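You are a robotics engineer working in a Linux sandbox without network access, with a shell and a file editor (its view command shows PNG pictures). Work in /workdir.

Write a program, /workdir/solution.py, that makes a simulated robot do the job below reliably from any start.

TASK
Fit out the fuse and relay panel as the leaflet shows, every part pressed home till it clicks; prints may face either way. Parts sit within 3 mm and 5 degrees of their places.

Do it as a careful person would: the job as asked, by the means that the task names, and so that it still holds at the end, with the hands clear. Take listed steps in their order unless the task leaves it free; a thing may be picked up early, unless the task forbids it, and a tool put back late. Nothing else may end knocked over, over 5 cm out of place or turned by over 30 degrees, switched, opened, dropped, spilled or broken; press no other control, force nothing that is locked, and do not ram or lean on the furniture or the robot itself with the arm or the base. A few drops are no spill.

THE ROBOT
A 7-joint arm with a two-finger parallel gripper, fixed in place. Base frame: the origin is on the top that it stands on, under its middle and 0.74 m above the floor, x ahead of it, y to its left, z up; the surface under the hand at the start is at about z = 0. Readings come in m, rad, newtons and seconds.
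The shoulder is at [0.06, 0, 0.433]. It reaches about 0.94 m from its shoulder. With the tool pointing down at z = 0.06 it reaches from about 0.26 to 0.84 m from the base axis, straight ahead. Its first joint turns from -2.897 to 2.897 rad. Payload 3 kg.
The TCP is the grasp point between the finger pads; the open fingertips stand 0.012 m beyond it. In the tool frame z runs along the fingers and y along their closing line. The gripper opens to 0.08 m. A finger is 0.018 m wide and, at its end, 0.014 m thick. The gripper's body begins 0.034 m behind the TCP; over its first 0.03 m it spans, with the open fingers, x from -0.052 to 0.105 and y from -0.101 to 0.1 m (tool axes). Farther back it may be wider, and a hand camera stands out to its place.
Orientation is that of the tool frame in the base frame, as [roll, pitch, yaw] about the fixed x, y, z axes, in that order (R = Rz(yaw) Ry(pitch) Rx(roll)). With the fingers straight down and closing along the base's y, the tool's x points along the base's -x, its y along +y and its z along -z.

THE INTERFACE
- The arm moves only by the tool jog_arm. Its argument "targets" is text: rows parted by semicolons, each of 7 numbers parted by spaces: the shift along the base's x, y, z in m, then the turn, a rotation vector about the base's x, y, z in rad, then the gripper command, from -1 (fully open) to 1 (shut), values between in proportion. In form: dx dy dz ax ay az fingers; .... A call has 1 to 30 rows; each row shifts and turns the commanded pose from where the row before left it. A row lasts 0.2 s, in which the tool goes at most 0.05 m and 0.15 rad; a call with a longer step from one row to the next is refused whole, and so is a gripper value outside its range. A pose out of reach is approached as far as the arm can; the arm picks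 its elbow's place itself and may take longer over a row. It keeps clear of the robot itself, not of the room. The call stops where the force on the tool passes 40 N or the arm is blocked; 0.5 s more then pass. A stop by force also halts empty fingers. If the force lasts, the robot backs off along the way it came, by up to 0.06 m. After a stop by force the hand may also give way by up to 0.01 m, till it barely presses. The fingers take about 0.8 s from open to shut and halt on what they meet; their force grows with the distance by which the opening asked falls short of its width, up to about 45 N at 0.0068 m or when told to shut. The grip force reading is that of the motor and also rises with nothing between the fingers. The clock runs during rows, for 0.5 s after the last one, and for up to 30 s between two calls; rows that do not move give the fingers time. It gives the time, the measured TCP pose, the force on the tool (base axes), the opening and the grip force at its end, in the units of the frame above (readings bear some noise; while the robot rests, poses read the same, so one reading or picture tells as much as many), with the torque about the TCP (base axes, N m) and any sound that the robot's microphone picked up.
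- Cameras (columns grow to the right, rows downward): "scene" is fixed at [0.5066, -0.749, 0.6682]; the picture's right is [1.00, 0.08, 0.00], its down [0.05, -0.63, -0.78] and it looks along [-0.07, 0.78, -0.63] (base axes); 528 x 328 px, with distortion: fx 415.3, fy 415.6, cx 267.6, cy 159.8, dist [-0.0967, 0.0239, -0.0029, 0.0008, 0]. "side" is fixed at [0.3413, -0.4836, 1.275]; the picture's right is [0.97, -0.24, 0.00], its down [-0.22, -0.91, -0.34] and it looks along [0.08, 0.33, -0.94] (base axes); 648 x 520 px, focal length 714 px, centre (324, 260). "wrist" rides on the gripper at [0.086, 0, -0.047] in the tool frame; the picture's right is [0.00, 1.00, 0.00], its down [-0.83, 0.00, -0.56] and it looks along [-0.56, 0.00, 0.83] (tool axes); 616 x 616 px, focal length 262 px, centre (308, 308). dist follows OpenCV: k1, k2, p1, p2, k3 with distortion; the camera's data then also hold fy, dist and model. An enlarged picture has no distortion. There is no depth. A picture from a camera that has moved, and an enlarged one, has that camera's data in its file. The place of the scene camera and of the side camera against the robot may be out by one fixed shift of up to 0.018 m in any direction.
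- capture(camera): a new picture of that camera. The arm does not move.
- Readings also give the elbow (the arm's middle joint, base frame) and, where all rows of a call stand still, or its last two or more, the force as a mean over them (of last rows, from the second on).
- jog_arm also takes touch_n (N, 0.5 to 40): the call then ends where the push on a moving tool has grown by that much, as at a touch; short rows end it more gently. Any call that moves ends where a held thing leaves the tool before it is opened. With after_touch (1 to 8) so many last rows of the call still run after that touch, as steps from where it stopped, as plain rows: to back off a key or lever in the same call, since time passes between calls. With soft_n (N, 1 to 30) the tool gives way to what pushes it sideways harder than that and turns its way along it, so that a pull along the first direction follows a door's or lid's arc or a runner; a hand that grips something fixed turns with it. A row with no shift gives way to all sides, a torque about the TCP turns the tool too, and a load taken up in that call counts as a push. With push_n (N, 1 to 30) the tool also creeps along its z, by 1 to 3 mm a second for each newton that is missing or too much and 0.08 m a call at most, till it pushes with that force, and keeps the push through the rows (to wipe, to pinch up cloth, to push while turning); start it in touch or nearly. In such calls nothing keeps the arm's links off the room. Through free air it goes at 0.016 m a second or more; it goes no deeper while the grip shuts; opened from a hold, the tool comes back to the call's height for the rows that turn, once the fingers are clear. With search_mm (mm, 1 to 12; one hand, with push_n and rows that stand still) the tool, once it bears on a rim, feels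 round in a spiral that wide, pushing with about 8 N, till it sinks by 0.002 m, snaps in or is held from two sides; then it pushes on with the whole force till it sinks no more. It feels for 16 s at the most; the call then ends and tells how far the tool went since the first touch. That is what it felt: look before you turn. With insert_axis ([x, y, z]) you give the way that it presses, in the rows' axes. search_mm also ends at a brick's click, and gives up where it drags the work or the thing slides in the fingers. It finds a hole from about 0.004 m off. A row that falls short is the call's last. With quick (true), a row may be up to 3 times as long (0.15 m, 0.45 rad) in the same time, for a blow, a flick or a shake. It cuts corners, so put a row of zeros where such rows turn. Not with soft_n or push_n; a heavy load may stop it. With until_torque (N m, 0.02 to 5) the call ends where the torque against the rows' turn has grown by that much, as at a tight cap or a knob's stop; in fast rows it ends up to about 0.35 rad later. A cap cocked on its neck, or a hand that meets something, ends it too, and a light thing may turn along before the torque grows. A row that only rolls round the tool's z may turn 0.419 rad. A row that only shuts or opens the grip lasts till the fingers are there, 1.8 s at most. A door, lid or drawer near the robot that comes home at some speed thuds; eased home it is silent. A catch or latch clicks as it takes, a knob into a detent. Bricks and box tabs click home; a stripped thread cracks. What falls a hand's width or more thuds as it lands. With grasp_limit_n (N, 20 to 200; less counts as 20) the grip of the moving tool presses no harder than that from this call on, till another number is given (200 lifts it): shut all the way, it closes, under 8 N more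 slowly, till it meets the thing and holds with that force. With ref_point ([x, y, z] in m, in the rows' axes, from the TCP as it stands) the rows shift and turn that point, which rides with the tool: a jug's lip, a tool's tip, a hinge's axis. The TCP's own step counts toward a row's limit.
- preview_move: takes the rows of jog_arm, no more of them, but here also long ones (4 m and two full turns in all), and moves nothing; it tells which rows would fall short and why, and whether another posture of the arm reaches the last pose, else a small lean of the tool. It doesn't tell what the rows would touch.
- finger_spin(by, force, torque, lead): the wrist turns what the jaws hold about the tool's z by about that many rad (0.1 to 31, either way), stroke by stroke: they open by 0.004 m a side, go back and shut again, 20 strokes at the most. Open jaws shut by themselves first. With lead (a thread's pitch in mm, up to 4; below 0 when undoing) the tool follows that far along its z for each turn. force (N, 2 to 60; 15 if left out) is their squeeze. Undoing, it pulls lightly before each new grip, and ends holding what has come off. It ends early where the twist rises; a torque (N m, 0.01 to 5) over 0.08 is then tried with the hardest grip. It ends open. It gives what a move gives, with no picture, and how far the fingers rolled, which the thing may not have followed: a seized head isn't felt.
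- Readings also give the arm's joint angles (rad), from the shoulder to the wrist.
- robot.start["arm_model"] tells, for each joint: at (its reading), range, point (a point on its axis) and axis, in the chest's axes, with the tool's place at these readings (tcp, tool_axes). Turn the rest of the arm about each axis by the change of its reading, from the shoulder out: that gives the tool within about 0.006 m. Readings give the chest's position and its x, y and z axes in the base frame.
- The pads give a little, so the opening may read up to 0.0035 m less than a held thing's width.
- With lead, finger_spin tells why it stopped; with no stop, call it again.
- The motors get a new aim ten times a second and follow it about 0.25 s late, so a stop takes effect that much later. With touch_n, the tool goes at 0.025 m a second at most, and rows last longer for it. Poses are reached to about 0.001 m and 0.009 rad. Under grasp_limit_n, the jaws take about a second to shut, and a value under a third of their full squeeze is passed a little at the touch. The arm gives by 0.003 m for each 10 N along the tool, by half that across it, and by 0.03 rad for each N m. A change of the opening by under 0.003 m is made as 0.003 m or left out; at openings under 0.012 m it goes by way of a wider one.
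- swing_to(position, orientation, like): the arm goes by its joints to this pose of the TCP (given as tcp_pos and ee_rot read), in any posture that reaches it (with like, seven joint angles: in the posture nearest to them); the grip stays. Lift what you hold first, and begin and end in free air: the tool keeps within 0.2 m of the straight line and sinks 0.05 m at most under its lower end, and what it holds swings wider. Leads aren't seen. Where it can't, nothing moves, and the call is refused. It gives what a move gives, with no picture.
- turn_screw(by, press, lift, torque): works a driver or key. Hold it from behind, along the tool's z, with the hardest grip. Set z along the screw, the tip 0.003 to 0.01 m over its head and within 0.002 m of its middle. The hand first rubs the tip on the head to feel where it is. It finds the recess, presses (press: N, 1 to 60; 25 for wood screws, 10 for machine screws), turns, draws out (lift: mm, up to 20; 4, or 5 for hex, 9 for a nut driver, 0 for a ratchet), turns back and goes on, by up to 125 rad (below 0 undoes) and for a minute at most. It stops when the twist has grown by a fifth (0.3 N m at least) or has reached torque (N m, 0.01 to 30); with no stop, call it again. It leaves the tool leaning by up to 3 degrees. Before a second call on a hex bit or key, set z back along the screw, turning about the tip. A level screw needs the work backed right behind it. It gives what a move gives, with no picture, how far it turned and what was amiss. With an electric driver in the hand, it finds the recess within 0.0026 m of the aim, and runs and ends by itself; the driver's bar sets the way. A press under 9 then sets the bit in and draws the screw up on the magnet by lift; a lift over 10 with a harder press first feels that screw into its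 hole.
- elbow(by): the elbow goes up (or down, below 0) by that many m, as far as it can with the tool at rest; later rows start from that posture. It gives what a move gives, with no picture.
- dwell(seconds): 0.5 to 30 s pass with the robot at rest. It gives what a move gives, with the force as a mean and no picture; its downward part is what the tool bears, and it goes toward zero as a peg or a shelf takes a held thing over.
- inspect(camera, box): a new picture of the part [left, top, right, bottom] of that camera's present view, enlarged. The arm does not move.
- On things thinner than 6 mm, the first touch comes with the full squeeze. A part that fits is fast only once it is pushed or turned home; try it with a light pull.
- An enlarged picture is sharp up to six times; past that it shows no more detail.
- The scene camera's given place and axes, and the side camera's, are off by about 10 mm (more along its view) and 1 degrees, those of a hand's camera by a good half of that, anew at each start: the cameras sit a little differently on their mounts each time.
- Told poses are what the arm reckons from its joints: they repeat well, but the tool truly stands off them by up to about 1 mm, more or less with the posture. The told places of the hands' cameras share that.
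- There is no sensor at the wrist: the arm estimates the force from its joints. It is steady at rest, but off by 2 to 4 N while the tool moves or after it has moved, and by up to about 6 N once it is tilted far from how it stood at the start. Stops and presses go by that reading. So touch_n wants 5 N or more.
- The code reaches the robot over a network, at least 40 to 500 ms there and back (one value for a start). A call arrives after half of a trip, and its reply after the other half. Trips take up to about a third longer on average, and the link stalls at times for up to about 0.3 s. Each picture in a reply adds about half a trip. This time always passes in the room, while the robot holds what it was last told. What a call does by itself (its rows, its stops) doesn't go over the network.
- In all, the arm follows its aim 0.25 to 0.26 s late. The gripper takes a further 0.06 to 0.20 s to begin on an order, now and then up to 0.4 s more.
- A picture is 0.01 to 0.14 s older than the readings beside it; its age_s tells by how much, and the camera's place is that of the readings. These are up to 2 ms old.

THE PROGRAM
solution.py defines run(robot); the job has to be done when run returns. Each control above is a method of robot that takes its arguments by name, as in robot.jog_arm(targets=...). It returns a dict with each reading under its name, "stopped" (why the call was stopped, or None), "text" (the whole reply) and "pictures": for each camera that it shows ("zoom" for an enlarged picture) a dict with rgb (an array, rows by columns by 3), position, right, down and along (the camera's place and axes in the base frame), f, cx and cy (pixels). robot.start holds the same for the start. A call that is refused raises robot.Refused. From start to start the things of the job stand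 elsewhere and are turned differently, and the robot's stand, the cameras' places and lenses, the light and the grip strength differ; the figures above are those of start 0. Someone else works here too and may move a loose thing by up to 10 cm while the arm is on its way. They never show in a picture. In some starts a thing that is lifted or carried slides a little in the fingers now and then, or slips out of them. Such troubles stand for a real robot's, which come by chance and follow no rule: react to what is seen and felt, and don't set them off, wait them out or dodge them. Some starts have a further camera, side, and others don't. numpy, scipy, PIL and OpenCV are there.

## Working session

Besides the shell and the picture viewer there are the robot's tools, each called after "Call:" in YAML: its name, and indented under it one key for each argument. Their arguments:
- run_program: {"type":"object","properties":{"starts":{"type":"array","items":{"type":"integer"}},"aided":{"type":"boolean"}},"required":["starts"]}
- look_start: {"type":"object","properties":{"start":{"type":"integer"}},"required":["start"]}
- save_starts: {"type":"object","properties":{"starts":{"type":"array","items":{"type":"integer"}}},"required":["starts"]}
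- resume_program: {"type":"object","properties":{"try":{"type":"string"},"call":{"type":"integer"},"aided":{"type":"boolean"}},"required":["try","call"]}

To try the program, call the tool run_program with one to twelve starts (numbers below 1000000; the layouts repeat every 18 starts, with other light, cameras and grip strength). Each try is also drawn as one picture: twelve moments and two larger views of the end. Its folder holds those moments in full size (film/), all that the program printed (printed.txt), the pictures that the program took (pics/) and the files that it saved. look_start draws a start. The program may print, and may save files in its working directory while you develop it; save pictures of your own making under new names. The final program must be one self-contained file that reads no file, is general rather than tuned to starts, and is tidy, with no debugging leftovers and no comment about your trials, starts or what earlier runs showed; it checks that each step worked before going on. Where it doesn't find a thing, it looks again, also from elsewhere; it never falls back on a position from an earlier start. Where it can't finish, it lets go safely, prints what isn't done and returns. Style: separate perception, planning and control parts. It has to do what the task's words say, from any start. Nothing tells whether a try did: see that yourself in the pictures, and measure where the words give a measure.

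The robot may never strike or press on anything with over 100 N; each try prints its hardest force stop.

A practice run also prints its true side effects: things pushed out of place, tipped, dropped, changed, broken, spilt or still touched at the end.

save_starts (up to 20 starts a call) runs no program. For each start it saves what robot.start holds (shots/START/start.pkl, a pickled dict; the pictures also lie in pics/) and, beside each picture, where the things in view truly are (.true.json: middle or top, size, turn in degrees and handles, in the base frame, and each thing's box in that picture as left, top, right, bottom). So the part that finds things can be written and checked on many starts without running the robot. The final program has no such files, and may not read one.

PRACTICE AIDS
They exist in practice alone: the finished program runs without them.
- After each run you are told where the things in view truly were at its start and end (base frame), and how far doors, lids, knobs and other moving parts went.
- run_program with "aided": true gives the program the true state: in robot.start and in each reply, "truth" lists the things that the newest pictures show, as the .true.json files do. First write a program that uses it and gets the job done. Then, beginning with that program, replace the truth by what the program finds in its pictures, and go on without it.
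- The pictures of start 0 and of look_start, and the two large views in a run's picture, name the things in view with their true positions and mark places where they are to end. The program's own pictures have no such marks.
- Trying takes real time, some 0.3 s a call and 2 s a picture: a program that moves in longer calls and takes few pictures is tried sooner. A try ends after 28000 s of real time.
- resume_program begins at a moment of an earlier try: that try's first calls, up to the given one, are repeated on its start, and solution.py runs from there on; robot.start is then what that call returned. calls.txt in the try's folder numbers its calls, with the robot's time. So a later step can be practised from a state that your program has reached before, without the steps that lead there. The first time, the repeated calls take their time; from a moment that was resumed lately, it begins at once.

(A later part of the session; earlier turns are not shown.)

```bash
cd /workdir/dev; wc -l src/*.py; cat src/00_head.py src/10_geometry.py src/15_shape.py src/20_kit.py
```

```text
    15 src/00_head.py
   148 src/10_geometry.py
    75 src/15_shape.py
   104 src/20_kit.py
   159 src/30_view.py
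   119 src/32_scene.py
   261 src/34_fit.py
   167 src/36_survey.py
    58 src/40_bench.py
   146 src/50_arm.py
    42 src/55_views.py
   334 src/60_holds.py
   113 src/70_driver.py
   234 src/75_looking.py
   250 src/80_handling.py
    26 src/90_job.py
  2251 total
"""Fits out the fuse and relay panel."""
import contextlib
import copy
import itertools

import cv2
import numpy as np
from numpy.linalg import inv, norm
from scipy import ndimage
from scipy.optimize import least_squares
from scipy.spatial import ConvexHull
from scipy.spatial.transform import Rotation

MM = 0.001
DEG = np.pi / 180
# ======================================================================================
# Geometry
# ======================================================================================

X, Y, Z = np.eye(3)
CORNERS = np.array(list(itertools.product((-1, 1), repeat=3)), float)


def unit(v):
    v = np.asarray(v, float)
    return v / np.linalg.norm(v, axis=-1, keepdims=True)


def pose(place=(0, 0, 0), axes=np.eye(3)):
    """A 4 x 4 pose, or a stack of them."""
    place, axes = np.asarray(place, float), np.asarray(axes, float)
    result = np.zeros(np.broadcast_shapes(place.shape[:-1], axes.shape[:-2]) + (4, 4))
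    result[..., :3, :3], result[..., :3, 3], result[..., 3, 3] = axes, place, 1
    return result


def turn(vector):
    """The pose that turns by a rotation vector, or a stack of them."""
    vector = np.asarray(vector, float)
    axes = Rotation.from_rotvec(vector.reshape(-1, 3)).as_matrix()
    return pose(axes=axes.reshape(vector.shape[:-1] + (3, 3)))


def flat_pose(x, y, yaw, z=0.0):
    return pose((x, y, z)) @ turn(Z * yaw)


def raised(frame, height):
    return pose(Z * height) @ frame


def nudged(frame, step):
    """The frame after a shift step[:3] and a turn step[3:], both in its own axes."""
    step = np.asarray(step, float)
    return frame @ pose(step[..., :3]) @ turn(step[..., 3:])


def apply(frame, points):
    return points @ np.swapaxes(frame[..., :3, :3], -1, -2) + frame[..., None, :3, 3]


def difference(goal, frame):
    """The shift and the rotation vector, in base axes, that take frame to goal."""
    spin = goal[..., :3, :3] @ np.swapaxes(frame[..., :3, :3], -1, -2)
    return goal[..., :3, 3] - frame[..., :3, 3], Rotation.from_matrix(spin).as_rotvec()


def swing_between(start, end):
    """The rotation vector of the shortest turn from one direction to another."""
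    across = np.cross(unit(start), unit(end))
    return across / max(norm(across), 1e-9) * np.arctan2(norm(across), unit(start) @ unit(end))


def heading(vector):
    return np.arctan2(vector[..., 1], vector[..., 0])


def wrapped(angle):
    return (angle + np.pi) % (2 * np.pi) - np.pi


class Boxes:
    """A set of oriented boxes."""

    def __init__(self, frames=(), halves=()):
        self.frames = np.array(frames, float).reshape(-1, 4, 4)
        self.halves = np.array(halves, float).reshape(-1, 3)

    @classmethod
    def spanning(cls, *spans):
        """Boxes along the axes, each given as x0, x1, y0, y1, z0, z1 in millimetres."""
        spans = np.array(spans, float).reshape(-1, 3, 2) * MM
        return cls(pose(spans.mean(2)), np.abs(spans[..., 1] - spans[..., 0]) / 2)

    def __add__(self, other):
        return Boxes(np.concatenate([self.frames, other.frames]),
                     np.concatenate([self.halves, other.halves]))

    def __getitem__(self, which):
        return Boxes(self.frames[which], self.halves[which])

    def __len__(self):
        return len(self.halves)

    def at(self, frame):
        return Boxes(frame @ self.frames, self.halves)

    def grown(self, margin):
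        return Boxes(self.frames, self.halves + margin)

    def corners(self):
        return apply(self.frames, CORNERS * self.halves[:, None])

    def distances(self, points):
        """From each of the points (..., 3) to each box."""
        local = np.einsum('...i,mij->...mj', points, self.frames[:, :3, :3], optimize=True)
        local -= np.einsum('mi,mij->mj', self.frames[:, :3, 3], self.frames[:, :3, :3])
        return np.linalg.norm(np.maximum(np.abs(local) - self.halves, 0), axis=-1)

    def near(self, place, reach):
        return self[self.distances(place) < reach]

    def crossings(self, points, rays):
        """How far along each ray its line enters and leaves each box; it enters later if it misses."""
        axes = self.frames[:, :3, :3].transpose(1, 0, 2).reshape(3, -1)
        local = (points @ axes).reshape(len(points), len(self), 3) - np.einsum(
            'mi,mij->mj', self.frames[:, :3, 3], self.frames[:, :3, :3])
        slope = 1 / ((rays @ axes).reshape(len(rays), len(self), 3) + 1e-12)
        middle, spread = -local * slope, self.halves * np.abs(slope)
        return (middle - spread).max(axis=2), (middle + spread).min(axis=2)

    def block(self, points, rays):
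        """Which of the rays from the points meet a box."""
        enter, leave = self.crossings(points, rays)
        return np.any((enter < leave) & (leave > 0), axis=1)

    def clearance(self, body, frames, horizon=0.03):
        """The least gap between these boxes and the boxes of body, at each of its frames."""
        if len(frames) > 300:
            return np.concatenate([self.clearance(body, some, horizon) for some in np.array_split(frames, 2)])
        moved = frames[:, None] @ body.frames
        result = np.full(len(frames), horizon)
        radius = np.linalg.norm(body.halves, axis=1)
        n, k, m = np.nonzero(self.distances(moved[..., :3, 3]) - radius[:, None] < horizon)
        np.minimum.at(result, n, box_gaps(moved[n, k], body.halves[k], self.frames[m], self.halves[m]))
        return result


def box_gaps(frame_a, half_a, frame_b, half_b):
    """The widest gap along a separating axis for pairs of boxes; below zero where they overlap."""
    back = np.swapaxes(frame_a[:, :3, :3], 1, 2)
    spin = back @ frame_b[:, :3, :3]
    shift = np.einsum('nij,nj->ni', back, frame_b[:, :3, 3] - frame_a[:, :3, 3])
    size = np.abs(spin)
    faces_a = np.abs(shift) - half_a - np.einsum('nij,nj->ni', size, half_b)
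    faces_b = np.abs(np.einsum('ni,nij->nj', shift, spin)) - half_b - np.einsum('ni,nij->nj', half_a, size)
    one, two = [1, 2, 0], [2, 0, 1]
    edges = (np.abs(shift[:, two, None] * spin[:, one] - shift[:, one, None] * spin[:, two])
             - half_a[:, one, None] * size[:, two] - half_a[:, two, None] * size[:, one]
             - half_b[:, None, one] * size[:, :, two] - half_b[:, None, two] * size[:, :, one])
    sine = np.sqrt(np.maximum(1 - spin ** 2, 1e-12))
    edges = np.where(sine > 0.02, edges / sine, -1).reshape(-1, 9)
    return np.concatenate([faces_a, faces_b, edges], axis=1).max(axis=1)
class Shape:
    """A thing made of convex pieces, each given by its corners, and points along their edges."""

    def __init__(self, body, pins=(), spacing=2 * MM):
        pieces = [*body, *pins]
        hulls = [ConvexHull(corners) for corners in pieces]
        self.planes = [np.unique(hull.equations.round(7), axis=0) for hull in hulls]
        self.solid = Boxes.spanning(*[np.transpose([hull.min_bound, hull.max_bound]) / MM for hull in hulls])
        self.body, self.corners = self.solid[:len(body)], np.concatenate(pieces)
        low, high = np.concatenate(body).min(axis=0), np.concatenate(body).max(axis=0)
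        self.size, self.middle = high - low, (low + high) / 2
        rows = [(*row, n >= len(body)) for n, hull in enumerate(hulls) for row in edge_points(hull, spacing)]
        points, _, ones, twos, _ = map(np.array, zip(*rows))
        probes = points + unit(ones + twos) * 0.15 * MM
        free = np.all([np.any(probes @ planes[:, :3].T + planes[:, 3] > 0, axis=1) for planes in self.planes], axis=0)
        self.points, self.alongs, self.ones, self.twos, self.on_pin = (np.array(item)[free] for item in zip(*rows))
        self.sharp = (np.sum(self.ones * self.twos, axis=1) < 0.9) & ~self.on_pin

    def bearing(self, axis):
        """The middle and the half sides of the patch that a finger bears on, as it closes along an axis."""
        heights = self.corners @ np.abs(axis)
        patch = self.corners[heights < heights.min() + 0.6 * MM]
        return (patch.max(axis=0) + patch.min(axis=0)) / 2, np.maximum(np.ptp(patch, axis=0) / 2, 1.2 * MM)

    def edges(self, eye):
        """The edges seen from an eye: places, directions along and across, which are outlines, which pins."""
        rays = unit(eye - self.points)
        one, two = np.sum(self.ones * rays, axis=1) > 0, np.sum(self.twos * rays, axis=1) > 0
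        seen = np.flatnonzero(((one != two) | (one & self.sharp)) & (np.abs(np.sum(self.alongs * rays, axis=1)) < 0.93))
        rays, places, alongs = rays[seen], self.points[seen], self.alongs[seen]
        outward, across = unit(self.ones + self.twos)[seen], unit(np.cross(alongs, rays))
        across *= np.sign(np.sum(across * outward, axis=1))[:, None]
        rim = (one != two)[seen]
        probes = places + (across * rim[:, None] + outward) * 0.1 * MM
        bare = np.ones(len(seen), bool)
        for planes in self.planes:
            slope = rays @ planes[:, :3].T + 1e-12
            reach = -(probes @ planes[:, :3].T + planes[:, 3]) / slope
            enter, leave = np.where(slope < 0, reach, -1).max(axis=1), np.where(slope > 0, reach, 1).min(axis=1)
            rim &= enter > leave
            bare &= (enter > leave) | (leave < 0)
        return places[bare], alongs[bare], across[bare], rim[bare], self.on_pin[seen][bare]


def edge_points(hull, spacing):
    """Points on a hull's edges, each with the edge's direction and the normals of its two faces."""
    normals = hull.equations[:, :3]
    for face, corner in np.ndindex(len(normals), 3):
        other = hull.neighbors[face, corner]
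        if face < other and normals[face] @ normals[other] < 0.999:
            a, b = hull.points[np.delete(hull.simplices[face], corner)]
            count = int(norm(b - a) / spacing + 0.3)
            for n in range(count):
                yield a + (b - a) * (n + 0.5) / count, unit(b - a), normals[face], normals[other]


def cuboid(width, depth, low, high, x=0.0, y=0.0):
    """Corners, from sizes in millimetres."""
    return (CORNERS * [width, depth, high - low] / 2 + [x, y, (low + high) / 2]) * MM


def bevelled(width, depth, low, high, bevel):
    return np.concatenate([cuboid(width, depth - 2 * bevel, low + bevel, high - bevel),
                           cuboid(width - 2 * bevel, depth, low + bevel, high - bevel),
                           cuboid(width - 2 * bevel, depth - 2 * bevel, low, high)])


def blade(width, length, x, y):
    return np.concatenate([cuboid(width, 0.7, 2 - length, 0, x, y), cuboid(width - 1.7, 0.7, -length, 0, x, y)])


def turned(*rings):
    """Corners of a round piece, from the radius and the height of each ring in millimetres."""
    angles = np.arange(24) * np.pi / 12
    return np.array([(r * np.cos(a), r * np.sin(a), z) for r, z in rings for a in angles]) * MM
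# ======================================================================================
# The kit. The panel's frame lies on the table under its middle; x runs along the fuse
# row toward the test port and y toward the relay row.
# ======================================================================================

DECK = 35 * MM

# The white words on the panel: where their ink is centred, and its spread along x and y.
LABELS = np.array([
    (-72.45, 11.56, 5.34, 1.16), (-33.93, 11.46, 4.31, 1.04), (5.98, 8.34, 5.76, 1.11),
    (58.80, 10.49, 8.08, 1.17), (51.65, -33.05, 5.50, 1.23), (78.74, -33.81, 3.96, 1.22),
    (-73.12, -46.43, 2.54, 1.98), (-54.18, -45.81, 2.00, 2.09), (-35.21, -46.12, 2.53, 2.07),
    (-16.29, -46.25, 2.66, 2.05), (2.89, -46.25, 2.86, 2.03), (21.67, -46.18, 2.96, 2.00)]) * MM

PANEL = Boxes.spanning(
    (-111.5, 111.5, -62, 62, 0, 8), (-93.7, 93.7, -51.8, 51.8, 0, 35), (-82.5, 31.5, -36, -10, 0, 37.3),
    (-87, -57, 15, 41, 0, 45.5), (-49, -19, 15, 41, 0, 45.5), (-10, 22, 12, 44, 0, 45.5),
    (33, 85, 14, 42, 0, 45.5), (40, 64, -29.5, -10.5, 0, 45.5),
    (94, 110, -42, 58, 0, 22), (56, 100, 50, 67, 0, 28),
    *[(x - 5, x + 5, y - 5, y + 5, 0, 13) for x in (-104, 104) for y in (-54, 54)])

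# The leaflet's frame lies under the middle of its foot.
PAGE = Shape([apply(turn(-X * 29 * DEG), cuboid(421, 2, 3, 304, y=1))], (), 12 * MM)
LEAFLET = Boxes.spanning((-213, 213, -2, 170, 0, 306)).at(turn(-X * 29 * DEG))

BOARDS = [Shape([cuboid(170, 140, 0, 8)] + [cuboid(*size, 7.5, height, *place) for size, place in holders], (), 6 * MM)
          for height, holders in (
              (17, [((11.5, 23.3), (x, y)) for x in (-55, 0, 55) for y in (-1, -45)]),
              (19, [((47.6, 23.6), (-40, 36)), ((27.6, 27.6), (50, 36)), ((15.5, 15.5), (8, 0)),
                    ((25.6, 21.6), (-55, -42)), ((19.6, 14.6), (0, -42)), ((25.6, 21.6), (55, -42))]))]


class Kind:
    """A part of the kit. Its frame lies where its pins leave it, with z toward its head.

    It meets its socket at the height entry over its home, and is let go at the height proud.
    """

    def __init__(self, name, shape, hue, home, entry, proud, faintest):
        self.name, self.shape, self.hue, self.faintest = name, shape, np.array(hue), faintest
        self.entry, self.proud = entry * MM, proud * MM
        self.home = flat_pose(home[0] * MM, home[1] * MM, home[3] * DEG, home[2] * MM)


def block(width, depth, height, blades, bevel=1.0):
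    """A relay or the like, with blades at these places across its depth."""
    return Shape([bevelled(width, depth, 0, height, bevel)], [blade(6.3, 9, 0, y) for y in blades], 2.5 * MM)


FUSE = Shape([bevelled(19.1, 5, 9.7, 12.5, 0.5), bevelled(18.4, 4.2, 0, 10.2, 0.5)],
             [blade(5.3, 6.5, x, 0) for x in (-4.65, 4.65)], 1.6 * MM)
RELAY = block(24, 20, 28, (-4.8, 4.8))
BUNG = Shape([turned((8.5, 0), (8.5, 11.1), (7, 13.3)), turned((4.5, 0), (4.5, -6.5), (3.3, -8))], (), 1.5 * MM)
COVER = Shape([cuboid(121, 33, 0, 20)], (), 4 * MM)

# In the order of the leaflet's steps, the fuses of each step from the middle of the row outward,
# which leaves the leaning hand room. A hue is log(red / green) and log(blue / green), less the table's.
KIT = [
    Kind('20 A fuse', FUSE, (0.2, -2.0), (-35, -23, 36.2, 90), 7.6, 4, 0.28),
    Kind('10 A fuse', FUSE, (1.41, -0.01), (-54, -23, 36.2, 90), 7.6, 4, 0.28),
    Kind('5 A fuse', FUSE, (0.08, -0.16), (-73, -23, 36.2, 90), 7.6, 4, 0.28),
    Kind('15 A fuse', FUSE, (-0.68, 0.84), (-16, -23, 36.2, 90), 7.6, 4, 0.28),
    Kind('7.5 A fuse', FUSE, (0.38, -0.35), (3, -23, 36.2, 90), 7.6, 4, 0.28),
    Kind('30 A fuse', FUSE, (-1.01, -0.49), (22, -23, 36.2, 90), 7.6, 4, 0.28),
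    Kind('fuse cover', COVER, (-0.08, 0.11), (-25.5, -23, 35, 0), 14, 1, 0.07),
    Kind('starter relay', RELAY, (0.77, -0.97), (-72, 28, 35, 0), 10.5, 5, 0.2),
    Kind('lamp relay', RELAY, (-0.06, 0.14), (-34, 28, 35, 0), 10.5, 5, 0.13),
    Kind('flasher unit', block(26, 26, 34, (-5.8, 5.8), 1.5), (-0.02, 0.08), (6, 28, 35, 0), 10.5, 5, 0.13),
    Kind('ignition unit', block(46, 22, 42, (-4.6, 0, 4.6)), (-0.6, 0.81), (59, 28, 35, 0), 10.5, 5, 0.22),
    Kind('diode block', block(18, 13, 26, (-2.85, 2.85)), (-0.95, -0.47), (52, -20, 35, 0), 10.5, 5, 0.22),
    Kind('test port bung', BUNG, (1.2, 0.02), (79, -20, 35, 0), 8, 4, 0.25)]
GREY = np.array([-0.06, 0.14])


def middle(shape, frame):
    return frame[..., :3, :3] @ shape.middle + frame[..., :3, 3]


def moved(shape, frame, move):
    """A shape's pose after a move about its middle, in its own axes."""
    return nudged(frame @ pose(shape.middle), move) @ pose(-shape.middle)


def squared(shape, frame):
    """The same pose, with a round part rolled so that its x is level."""
    return frame @ turn(Z * (heading(frame[2, :2]) - np.pi / 2)) if shape is BUNG else frame


def underside(shape, frame):
    return apply(frame, shape.corners)[:, 2].min()


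def lowered(shape, frame, floor):
    return pose(Z * (floor - underside(shape, frame))) @ frame


def laid(shape, frame, floor):
    """The pose nearest to a given one at which a shape rests on a level floor."""
    frame = squared(shape, frame)
    up = frame[2, :3]
    face = np.sign(up) * (np.arange(3) == np.abs(up).argmax())
    if shape is FUSE and face[1]:
        face = face + 0.042 * Z
    return lowered(shape, moved(shape, frame, [0, 0, 0, *swing_between(face, up)]), floor)
```

```bash
cd /workdir/dev; cat src/30_view.py src/32_scene.py
```

```text
# ======================================================================================
# Perception: pictures
# ======================================================================================

TO_TONE = np.array([[1 / 3, 1, 0], [1 / 3, -1, -1], [1 / 3, 0, 1]], np.float32)


class Mount:
    """Where the wrist camera sits on the tool: as told, and by how much that is out."""

    def __init__(self):
        self.samples = []
        self.error = np.eye(4)

    def note(self, tool, camera):
        self.samples.append(inv(tool) @ camera)

    def told(self):
        samples = np.array(self.samples)
        return pose(samples[:, :3, 3].mean(0), Rotation.from_matrix(samples[:, :3, :3]).mean().as_matrix())

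    def true(self):
        return self.told() @ self.error


class View:
    """A picture with its camera."""

    def __init__(self, picture, mount=None):
        self.rgb = np.asarray(picture['rgb'])
        axes = np.transpose([picture['right'], picture['down'], picture['along']])
        self.told = pose(picture['position'], Rotation.from_matrix(axes).as_matrix())
        self.focal = np.array([picture['f'], picture.get('fy', picture['f'])])
        self.centre = np.array([picture['cx'], picture['cy']]) - 0.5
        self.lens = picture.get('dist')
        self.mount = mount
        self.blurred = {}
        self.hidden = np.zeros(self.rgb.shape[:2], bool)

    @property
    def frame(self):
        return self.told if self.mount is None else self.told @ self.mount.error

    @property
    def eye(self):
        return self.frame[:3, 3]

    def project(self, points):
        """Columns and rows of points (..., 3); far outside the picture for those behind it."""
        frame = self.frame
        local = (points - frame[:3, 3]) @ frame[:3, :3]
        flat = local[..., :2] / np.maximum(local[..., 2:], 1e-3)
        if self.lens is not None:
            k1, k2, p1, p2, k3 = self.lens
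            x, y = np.moveaxis(np.clip(flat, -1, 1), -1, 0)
            r = x * x + y * y
            gain = 1 + r * (k1 + r * (k2 + r * k3))
            flat = np.stack([x * gain + 2 * p1 * x * y + p2 * (r + 2 * x * x),
                             y * gain + 2 * p2 * x * y + p1 * (r + 2 * y * y)], axis=-1)
        return np.where(local[..., 2:] > 1e-3, flat * self.focal + self.centre, -1e4)

    def rays(self, pixels):
        flat = (np.asarray(pixels, float) - self.centre) / self.focal
        return np.concatenate([flat, np.ones_like(flat[..., :1])], axis=-1) @ self.frame[:3, :3].T

    def pixel_size(self, place):
        return (place - self.eye) @ self.frame[:3, 2] / self.focal[0]

    def tones(self, pixels, softness):
        """Log brightness and hue at pixels, after a blur of about so many of them; nan where unseen."""
        octave = int(np.clip(np.round(2 * np.log2(max(softness, 0.7))), -1, 6))
        if octave not in self.blurred:
            self.blurred[octave] = np.dstack([cv2.GaussianBlur(self.rgb, (0, 0), 2 ** (octave / 2)),
                                              np.where(self.hidden, 0, 255).astype(np.uint8)])
        values = read(self.blurred[octave], pixels)
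        tones = np.log(values[..., :3] + np.float32(3)) @ TO_TONE
        tones[values[..., 3] < 255] = np.nan
        return tones

    def hide(self, boxes):
        """From now on leave out what these boxes cover, and no more."""
        rows, columns = np.indices(np.array(self.hidden.shape) // 6) * 6 + 3
        rays = self.rays(np.column_stack([columns.ravel(), rows.ravel()]))
        covered = ndimage.binary_dilation(boxes.block(self.eye + 0 * rays, rays).reshape(rows.shape))
        self.hidden = cv2.resize(covered.astype(np.uint8), self.hidden.shape[::-1]) > 0
        self.blurred = {}

    def window(self, grid):
        """The rows and columns of a grid that the picture takes in, or None."""
        pixels = self.project(grid.points[::4, ::4])
        inside = np.all((pixels > 0) & (pixels < self.hidden.shape[::-1]), axis=2)
        if not inside.any():
            return None
        spans = (np.flatnonzero(inside.any(axis=axis)) * 4 for axis in (1, 0))
        return tuple(slice(max(span[0] - 4, 0), span[-1] + 5) for span in spans)

    def shows(self, points, blockers):
        """Which of the points (n, 3) lie in the picture with none of the blockers before them."""
        pixels = self.project(points)
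        inside = np.all((pixels > 2) & (pixels < np.array(self.rgb.shape[1::-1]) - 3), axis=1)
        inside[inside] = ~self.hidden[tuple(pixels[inside, ::-1].astype(int).T)]
        return inside & ~blockers.block(points, self.eye - points)

    def sample(self, image, points, outside=np.nan):
        """The values of an image of this view at the places where the points show."""
        return read(np.asarray(image, np.float32), self.project(points), outside)


def read(image, pixels, outside=0):
    """The values of an image at columns and rows (..., 2)."""
    flat = pixels.reshape(-1, 2).astype(np.float32)
    sheet = np.pad(flat, ((0, -len(flat) % 512), (0, 0))).reshape(-1, 512, 2)
    values = cv2.remap(image, sheet, None, cv2.INTER_LINEAR,
                       borderMode=cv2.BORDER_CONSTANT, borderValue=(outside,) * 4)
    return values.reshape((-1,) + image.shape[2:])[:len(flat)].reshape(pixels.shape[:-1] + image.shape[2:])


class Grid:
    """A raster of points in the x-y plane of a frame."""

    def __init__(self, frame, half_x, half_y, step):
        self.frame, self.step = frame, step
        self.middle = np.round(np.array([half_x, half_y]) / step).astype(int)
        rows, columns = np.indices(2 * self.middle[::-1] + 1)
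        self.points = self.place(np.stack([columns, rows], axis=-1))

    def place(self, cells):
        local = (np.asarray(cells) - self.middle) * self.step
        return local @ self.frame[:3, :2].T + self.frame[:3, 3]

    def cell(self, points):
        return (points - self.frame[:3, 3]) @ self.frame[:3, :2] / self.step + self.middle


def blur(image, sigma):
    return cv2.GaussianBlur(np.asarray(image, np.float32), (0, 0), sigma)


def best_match(grid, evidence, pattern, reach, yaws):
    """The level pose at which a pattern fits layers of evidence on a grid best, and the score.

    pattern(x, y) gives a weight for each layer at places in the thing's own frame.
    """
    local = Grid(np.eye(4), reach, reach, grid.step).points
    best = (-np.inf, None)
    for yaw in yaws:
        x, y, _ = np.moveaxis(local @ turn(Z * yaw)[:3, :3], -1, 0)
        score = sum(cv2.filter2D(np.asarray(layer, np.float32), -1, np.asarray(weights, np.float32),
                                 borderType=cv2.BORDER_CONSTANT)
                    for layer, weights in zip(evidence, pattern(x, y)))
        _, top, _, cell = cv2.minMaxLoc(score)
        if top > best[0]:
            best = (top, pose(grid.place(cell), grid.frame[:3, :3]) @ turn(Z * yaw))
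    return best[1], best[0]


def region(mask):
    """Weights that take the mean over a mask."""
    return mask / max(mask.sum(), 1)
# ======================================================================================
# Perception: the panel and the other large things
# ======================================================================================

def spot_panel(views):
    """The rough pose of the panel: a dark block on a light table, with the leaflet behind it."""
    grid = Grid(pose((0.4, 0, 0.025)), 0.6, 0.9, 0.006)
    levels = []
    for view in views:
        level = view.sample(np.log(view.rgb.mean(axis=2) + 4), grid.points)
        levels.append(level - np.nanmedian(level))
    darkness = np.mean([np.nan_to_num(np.clip(-level, 0, 1.1), nan=0.4) for level in levels], axis=0)

    def pattern(x, y):
        inside = (np.abs(x) < 0.092) & (np.abs(y) < 0.05)
        beside = (np.abs(x) < 0.1) & (np.abs(np.abs(y) - 0.09) < 0.015)
        ends = (np.abs(np.abs(x) - 0.125) < 0.012) & (np.abs(y) < 0.06)
        return [region(inside) - 0.6 * region(beside) - 0.4 * region(ends)]

    frame, _ = best_match(grid, [darkness], pattern, 0.16, np.arange(0, 180, 5) * DEG)
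    frame[2, 3] = 0
    return frame


def label_places():
    return np.column_stack([LABELS[:, :2], np.full(len(LABELS), DECK)])


def label_halves():
    return 1.75 * LABELS[:, 2:] + 0.6 * MM


def ink(view, grid):
    """Small bright marks on a dark ground, seen on a grid."""
    grey = view.sample(view.rgb.mean(axis=2), grid.points, outside=0)
    size = int(8 * MM / grid.step) | 1
    ground = cv2.morphologyEx(grey, cv2.MORPH_OPEN, np.ones((size, size), np.uint8))
    return grey - ground, ground


def align_labels(view, panel, reach, yaws):
    """The pose near a rough one at which the labels show in a view, and how well they do."""
    grid = Grid(panel @ pose(Z * DECK), 0.1 + reach, 0.06 + reach, 0.8 * MM)
    marks, ground = ink(view, grid)
    evidence = np.clip(marks / (ground + 10), 0, 1.5) * (ground < 0.7 * np.median(view.rgb.mean(axis=2)) + 30)

    def pattern(x, y):
        offsets = np.abs(np.stack([x, y], axis=-1)[:, :, None] - LABELS[:, :2]) - label_halves()
        beyond = offsets.max(axis=3).min(axis=2)
        return [region(beyond < 0) - region((beyond > 0.8 * MM) & (beyond < 3 * MM))]

    frame, score = best_match(grid, [evidence], pattern, 0.105, yaws)
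    return frame @ pose(-Z * DECK), score


def find_labels(view, panel, blockers):
    """The pixels of the labels in a view, given the panel within a few mm; nan where unseen."""
    pixels = np.full((len(LABELS), 2), np.nan)
    for n, (place, half) in enumerate(zip(label_places(), label_halves())):
        frame = panel @ pose(place)
        outline = apply(frame, CORNERS[::2] * [*half, 0])
        rays = outline[:, None] + unit(view.eye - outline)[:, None] * np.arange(2, 90, 2)[:, None] * MM
        seen = view.project(outline)
        if seen.min() < 3 or seen.max() > len(view.rgb) - 4 or blockers.distances(rays).min() == 0:
            continue
        grid = Grid(frame, half[0] + 8 * MM, half[1] + 8 * MM, 0.2 * MM)
        marks, _ = ink(view, grid)
        local = apply(inv(frame), grid.points)[..., :2]
        filled = cv2.blur(marks, tuple((2 * half / grid.step).astype(int) | 1))
        middle = local.reshape(-1, 2)[np.argmax(filled * (np.abs(local).max(axis=2) < 4 * MM))]
        for _ in range(3):
            window = np.all(np.abs(local - middle) < half + 0.9 * MM, axis=2)
            weights = np.clip(marks[window] / (np.percentile(marks[window], 97) + 1) - 0.3, 1e-6, 0.5)
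            middle = np.average(local[window], axis=0, weights=weights)
        spread = np.sqrt(np.average((local[window] - middle) ** 2, axis=0, weights=weights))
        if np.all(np.abs(spread - LABELS[n, 2:]) < 0.08 * LABELS[n, 2:] + 0.1 * MM):
            pixels[n] = view.project(apply(frame, np.array([[*middle, 0]])))[0]
    return pixels


def label_errors(view, pixels, panel, shake):
    """How far the labels seen lie from those of the panel, in mm at their distance.

    The camera is taken to stand off its place by shake (mm and mrad), which counts as an error too.
    """
    local = apply(inv(nudged(view.frame, shake * MM)) @ panel, label_places())
    errors = (local[:, :2] / local[:, 2:] - (pixels - view.centre) / view.focal) * local[:, 2:] / MM
    return np.concatenate([errors[~np.isnan(pixels[:, 0])].ravel(), shake * [0.25, 0.25, 0.25, 0.1, 0.1, 0.1]])


def sight_panel(view, panel, blockers):
    """The panel's pose as the arm reckons places in the posture of a view; None if too few labels show."""
    pixels = find_labels(view, panel, blockers)
    if np.sum(~np.isnan(pixels[:, 0])) < 3:
        return None
    shake = least_squares(lambda values: label_errors(view, pixels, panel, values), np.zeros(6), loss='cauchy', f_scale=0.3).x
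    return view.frame @ inv(nudged(view.frame, shake * MM)) @ panel


def calibrate(views, panel, mount):
    """Finds the camera's error on its mount along with the panel's pose; gives that and the misfit."""
    def state(values):
        mount.error = nudged(np.eye(4), values[:6] * MM)
        return nudged(panel, np.array([*values[6:9], 0, 0, values[9]]) * MM)

    def errors(values):
        frame = state(values)
        shakes = values[10:].reshape(-1, 6)
        seen = [label_errors(view, pixels, frame, shake) for view, pixels, shake in zip(views, found, shakes)]
        return np.concatenate(seen + [values[:6] * 0.006, values[8:9] * 0.1])

    values = np.zeros(10 + 6 * len(views))
    rough = [align_labels(view, panel, 0.035, np.arange(-3, 4, 1.5) * DEG)[0] for view in views]
    for loss, scale in (('soft_l1', 1.0), ('cauchy', 0.15)):
        found = [find_labels(view, frame, PANEL.at(frame)) for view, frame in zip(views, rough)]
        values = least_squares(errors, values, loss=loss, f_scale=scale, ftol=1e-5).x
        rough = [state(values)] * len(views)
    seen = sum(np.sum(~np.isnan(pixels[:, 0])) >= 6 for pixels in found)
    return rough[0], np.percentile(np.abs(errors(values)), 85) * MM if seen >= 4 else np.inf
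```

```bash
cd /workdir/dev; cat src/34_fit.py
```

```text
# ======================================================================================
# Perception: fitting a part to pictures
# ======================================================================================

TONE_WEIGHTS = np.array([1.0, 1.0, 0.7], np.float32)


class Likeness:
    """Tells how well tones go with a hue, which glare may wash out toward grey."""

    def __init__(self, hue, table):
        self.hue, self.table = np.array(hue, float), table
        self.vivid = norm(self.hue - GREY) > 0.4

    def __call__(self, tones):
        u, v = tones[..., 1] - self.table[1], tones[..., 2] - self.table[2]
        du, dv = self.hue - GREY
        along = ((u - GREY[0]) * du + (v - GREY[1]) * dv) / (du * du + dv * dv + 1e-6)
        along = np.clip(along, np.clip(0.4 / (np.hypot(du, dv) + 1e-6), 0.35, 0.8), 1.4)
        miss = (u - GREY[0] - along * du) ** 2 + (v - GREY[1] - along * dv) ** 2
        near = np.exp(-miss / (2 * (0.045 + 0.13 * along * np.hypot(du, dv)) ** 2))
        return near * (1 - 0.85 * np.exp(-(u * u + v * v) / (2 * 0.055 ** 2)))

    def rules_out(self, shape, frame, views):
        """Whether the place of a pale part is as dark as the panel, whose sockets resemble such parts."""
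        points = apply(frame, shape.middle + CORNERS * shape.size / 4)
        levels = np.array([view.tones(view.project(points), 2)[:, 0] for view in views if not self.vivid])
        return np.sum(levels < self.table[0] - 1) > np.sum(levels > self.table[0] - 1)


class Strangeness:
    """Tells how far tones are from having the table's hue."""

    vivid = False

    def __init__(self, table):
        self.table = table

    def __call__(self, tones):
        return np.clip(norm(tones[..., 1:] - self.table[1:], axis=-1) / 0.04 - 0.9, 0, 1)


def level_tones(views, grid):
    """For each view that takes in some of a grid: that window of the grid and the tones there."""
    for view in views:
        window = view.window(grid)
        if window is not None:
            points = grid.points[window]
            yield window, view.tones(view.project(points), 0.6 * grid.step / view.pixel_size(points.mean(axis=(0, 1))))


def level_evidence(views, grid, likeness):
    """What the views agree on at a grid's level: the lie of edges (as a doubled angle) and the hue."""
    total = np.zeros(grid.points.shape[:2] + (4,), np.float32)
    for window, tones in level_tones(views, grid):
        dx, dy = (cv2.Sobel(tones, -1, *order, scale=1 / 8) * TONE_WEIGHTS for order in ((1, 0), (0, 1)))
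        xx, yy, xy = (np.einsum('ijk,ijk->ij', *pair) for pair in ((dx, dx), (dy, dy), (dx, dy)))
        strength = xx + yy + 0.025 ** 2
        layers = np.dstack([(xx - yy) / strength, 2 * xy / strength, likeness(tones), np.ones_like(xx)])
        total[window] += np.where(np.isfinite(strength + tones[..., 0])[..., None], layers, 0)
    return total[..., :3] / np.maximum(total[..., 3:], 1)


def face_template(sides, yaw, step, reach):
    """Weights for the layers of level_evidence that answer to a rectangle."""
    cells = np.arange(-reach, reach + 1, dtype=np.float32) * step
    x = cells * np.cos(yaw) + cells[:, None] * np.sin(yaw)
    y = cells[:, None] * np.cos(yaw) - cells * np.sin(yaw)
    x, y = np.abs(x) - sides[0] / 2, np.abs(y) - sides[1] / 2
    beyond = np.maximum(x, y)
    rim = region(np.maximum(1 - np.abs(beyond) / (1.3 * step), 0)) * np.sign(x - y)
    hue = region(beyond < 0) - 0.7 * region((beyond > 2 * step) & (beyond < 5 * step))
    return np.dstack([rim * np.cos(2 * yaw), rim * np.sin(2 * yaw), 0.7 * hue]).astype(np.float32)


def rests(shape):
    """The ways in which a shape may lie, as turns, with a quarter turn and its head up or down."""
    if shape is COVER:
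        return [np.eye(4), turn(X * np.pi / 2)]
    lying = [turn(X * np.pi / 2), turn(Y * np.pi / 2)]
    return lying[:1 if shape in (BUNG, FUSE) else 2] + [turn(X * np.pi)]


def commonness(shape, frame):
    """The cover seldom lies on its narrow side."""
    return 0.7 if shape is COVER and abs(frame[2, 2]) < 0.7 else 1


def face_matches(sides, likeness, views, zone, halves, level, step, count):
    """The best level poses of a rectangle within a zone, with their scores; no two of them alike."""
    cells = int(norm(sides[:2]) / 2 / step) + 6
    yaws = np.linspace(0, np.pi, int(np.clip(max(sides[:2]) / step, 16, 60)), endpoint=False)
    grid = Grid(pose(Z * (level - zone[2, 3])) @ zone, *(np.array(halves) + cells * step), step)
    evidence = level_evidence(views, grid, likeness)
    scores = np.array([cv2.matchTemplate(evidence, face_template(sides, yaw, step, cells), cv2.TM_CCORR)
                       for yaw in yaws])
    found, apart = [], int(0.6 * max(sides[:2]) / step)
    for _ in range(count):
        n, row, column = np.unravel_index(scores.argmax(), scores.shape)
        frame = pose(grid.place((column + cells, row + cells)), zone[:3, :3]) @ turn(Z * yaws[n])
        found.append((scores[n, row, column], frame))
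        scores[np.abs(wrapped(2 * (yaws - yaws[n]))) < 1.8,
               max(row - apart, 0):row + apart, max(column - apart, 0):column + apart] = -1
    return found


def rough_poses(shape, likeness, views, zone, halves, floors, step, count):
    """Poses within a zone at which a top face of the shape shows, best first, with their scores."""
    found = []
    for rest, floor in itertools.product(rests(shape), floors):
        sides = np.abs(rest[:3, :3]) @ shape.size
        top = sides[2] * (0.5 if shape is BUNG and rest[2, 2] > -0.5 else 1)
        for score, frame in face_matches(sides, likeness, views, zone, halves, floor + top, step, count):
            frame = frame @ pose(Z * (sides[2] / 2 - top)) @ rest @ pose(-shape.middle)
            found.append((score * commonness(shape, frame), frame))
    found.sort(key=lambda pair: -pair[0])
    distinct = []
    for score, frame in found:
        if not any(alike(shape, frame, other) for _, other in distinct):
            distinct.append((score, frame))
    return distinct


def alike(shape, one, other):
    """Whether the shape's body takes up about the same room at two poses."""
    return (norm(middle(shape, one) - middle(shape, other)) < 0.5 * shape.size.max()
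            and np.abs(np.sum(one[:3, :3] * other[:3, :3], axis=0)).min() > 0.85)


class Profiles:
    """How strongly the pictures show an edge, at offsets across each edge of a shape at a pose."""

    def __init__(self, shape, likeness, frame, views, blockers, reach):
        self.reach, self.step, self.pinned = reach, reach / 12, shape.on_pin.any()
        wide = np.arange(-15, 16) * self.step
        views = [view for view in views if view.shows(apply(frame, shape.points[::8]), Boxes()).any()]
        rows, strengths, marks = [np.zeros((0, 6 + 2 * len(views)))], [np.zeros((0, 25))], [np.zeros((0, 2), bool)]
        for n, view in enumerate(views):
            edges = shape.edges(apply(inv(frame), view.eye[None])[0])
            shown = view.shows(apply(frame, edges[0]), blockers)
            if not shown.any():
                continue
            places, alongs, across, rim, pin = (item[shown] for item in edges)
            pixels, right, ahead = view.project(apply(frame, places + np.array([0 * across, across, alongs]) * MM))
            pixels = (pixels[:, None, None] + (right - pixels)[:, None, None] * wide[:, None] / MM
                      + (ahead - pixels)[:, None, None] * np.array([-0.6, 0, 0.6])[:, None, None])
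            tones = view.tones(pixels, 0.6 * self.step / view.pixel_size(frame[:3, 3])).mean(axis=1)
            hue = likeness(tones)
            change = norm((tones[:, 4:-2] - tones[:, 2:-4]) * TONE_WEIGHTS, axis=2)
            inside, outside = hue[:, :-6], hue[:, 6:]
            fitting = np.where(pin[:, None], 1 - 0.8 * likeness.vivid * np.maximum(inside, outside),
                               np.where(rim[:, None], 0.15 + 0.85 * inside * (1 - 0.8 * likeness.vivid * outside),
                                        0.1 + 0.5 * np.minimum(inside, outside)))
            strengths.append(np.nan_to_num(change / (change + 0.1) * fitting))
            seen_as = np.zeros((len(places), len(views), 2))
            seen_as[:, n] = across @ frame[:3, :3].T @ view.frame[:3, :2]
            rows.append(np.column_stack([across, np.cross(places - shape.middle, across),
                                         seen_as.reshape(len(places), -1)]))
            marks.append(np.column_stack([rim, pin]))
        self.rows, self.strengths = np.concatenate(rows), np.concatenate(strengths)
        self.rim, self.pin = np.concatenate(marks).T

    def search(self, spreads):
        """The small move of the shape that puts most of its edges on strong ones, by sampling."""
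        chance = np.random.default_rng(0)
        mean, root = np.zeros(6), np.diag(spreads)
        starts = np.arange(len(self.rows)) * 25
        for _ in range(6):
            moves = mean + chance.normal(size=(150, 6)) @ root.T
            cells = np.clip(moves @ self.rows[:, :6].T / self.step + 12.5, 0, 24).astype(int)
            scores = self.strengths.ravel()[cells + starts].mean(axis=1) - 0.001 * np.sum((moves / spreads) ** 2, axis=1)
            best = moves[np.argsort(scores)[-20:]]
            mean, root = best.mean(axis=0), np.linalg.cholesky(np.cov(best.T) + 0.15 * root @ root.T)
        return mean

    def peaks(self, expected, spread):
        """The offset and the strength of the best edge near the expected offset of each point."""
        level, offsets = self.strengths, np.arange(-11, 12) * self.step
        crest = (level[:, 1:-1] >= level[:, :-2]) & (level[:, 1:-1] > level[:, 2:])
        nearness = np.exp(-((offsets - expected[:, None]) / spread) ** 2 / 2)
        index, each = np.argmax(level[:, 1:-1] * crest * nearness, axis=1), np.arange(len(level))
        before, top, after = (level[each, index + k] for k in range(3))
        between = np.clip(0.5 * (after - before) / np.maximum(2 * top - before - after, 1e-6), -0.5, 0.5)
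        return offsets[index] + between * self.step, top * crest[each, index]

    def polish(self, give):
        """The small move that puts the edges on their nearest peaks, and how well each then lies.

        Each camera may be a little off its place.
        """
        move = np.zeros(self.rows.shape[1])
        prior = np.diag(np.array([*give, *[0.3 * MM] * (len(move) - 6)]) ** -2.0)
        for spread in np.array([0.4, 0.3, 0.25, 0.2]) * self.reach:
            offsets, strengths = self.peaks(self.rows @ move, spread)
            support = strengths / (1 + ((offsets - self.rows @ move) / spread) ** 2) ** 2
            weights = support / (0.4 * self.reach) ** 2
            move = np.linalg.solve(self.rows.T @ (self.rows * weights[:, None]) + prior,
                                   self.rows.T @ (weights * offsets))
        return move[:6], support

    def score(self, support):
        """Sums up how well the edges lie.

        The outline counts only as far as it shows on all sides; pins that are out of sight count as middling.
        """
        def mean(among, unseen=0.0):
            return (np.sum(support * among) + 5 * unseen) / (among.sum() + 5)

        outline = self.rim & ~self.pin
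        facing = np.concatenate([self.rows[:, :3], -self.rows[:, :3]], axis=1).argmax(axis=1)
        sides = [outline & (facing == n) for n in range(6)]
        weakest = sorted(mean(side) for side in sides if side.sum() > 0.04 * outline.sum())[:2]
        return ((mean(outline) + sum(weakest) / 2) / 2 + 0.7 * mean(~self.rim & ~self.pin)
                + 0.5 * mean(self.pin, 0.5 * self.pinned * mean(outline)))


def fit_pose(shape, likeness, frame, views, blockers, reaches, give=(5 * MM,) * 3 + (0.3,) * 3):
    """The pose near a given one at which the shape's edges lie on those of the pictures, after its score.

    give tells how far the pose may be out along and about each of the shape's axes.
    """
    levers = np.array([1, 1, 1, *(norm(shape.size * (1 - np.eye(3)), axis=1) / 2)])
    for reach in reaches:
        profiles = Profiles(shape, likeness, frame, views, blockers, reach)
        if not len(profiles.rows):
            return 0, frame
        if reach > 1.5 * MM:
            move = profiles.search(np.minimum(0.35 * reach / levers, give))
            support = profiles.peaks(profiles.rows[:, :6] @ move, 0.15 * reach)
            support = support[1] / (1 + ((support[0] - profiles.rows[:, :6] @ move) / (0.15 * reach)) ** 2) ** 2
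        else:
            move, support = profiles.polish(give)
        frame = moved(shape, frame, move)
    return profiles.score(support), frame


def best(fits):
    return max(fits, key=lambda fit: fit[0])


def reversals(shape, frame):
    """The turns, in a shape's own axes, that leave it as it lies or put it end for end."""
    return [0 * Z] if shape is COVER else [0 * Z, np.pi * (X if abs(frame[2, 0]) > 0.7 else Y)]


def locate(shape, likeness, seeds, views, blockers, credence):
    """The best credible fit from rough poses, which may be end for end, on the wrong side or propped up."""
    def fit(frame, spin, reaches):
        score, frame = fit_pose(shape, likeness, moved(shape, frame, [0, 0, 0, *spin]), views, blockers, reaches)
        return 0 if likeness.rules_out(shape, frame, views) else score * credence(shape, frame), frame

    fits = [fit(frame, spin, (5 * MM, 2.5 * MM)) for frame in seeds for spin in reversals(shape, frame)]
    fits.sort(key=lambda pair: -pair[0])
    for _, frame in fits[:2]:
        for axis in np.eye(3)[np.argsort(np.abs(frame[2, :3]))[:2]]:
            lean = 0.35 * 0.03 / max(norm(shape.size * (1 - axis)), 0.03)
            fits += [fit(frame, axis * lean * side, (5 * MM, 5 * MM, 2.5 * MM)) for side in (-1, 1)]
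    _, frame = best(fits)
    square = shape is not BUNG and abs(shape.size[0] - shape.size[1]) < 4.5 * MM
    return best(fit(frame, spin, (4 * MM, 2 * MM, 1.2 * MM, 1.2 * MM))
                for spin in reversals(shape, frame) + [Z * np.pi / 2] * int(square))
```

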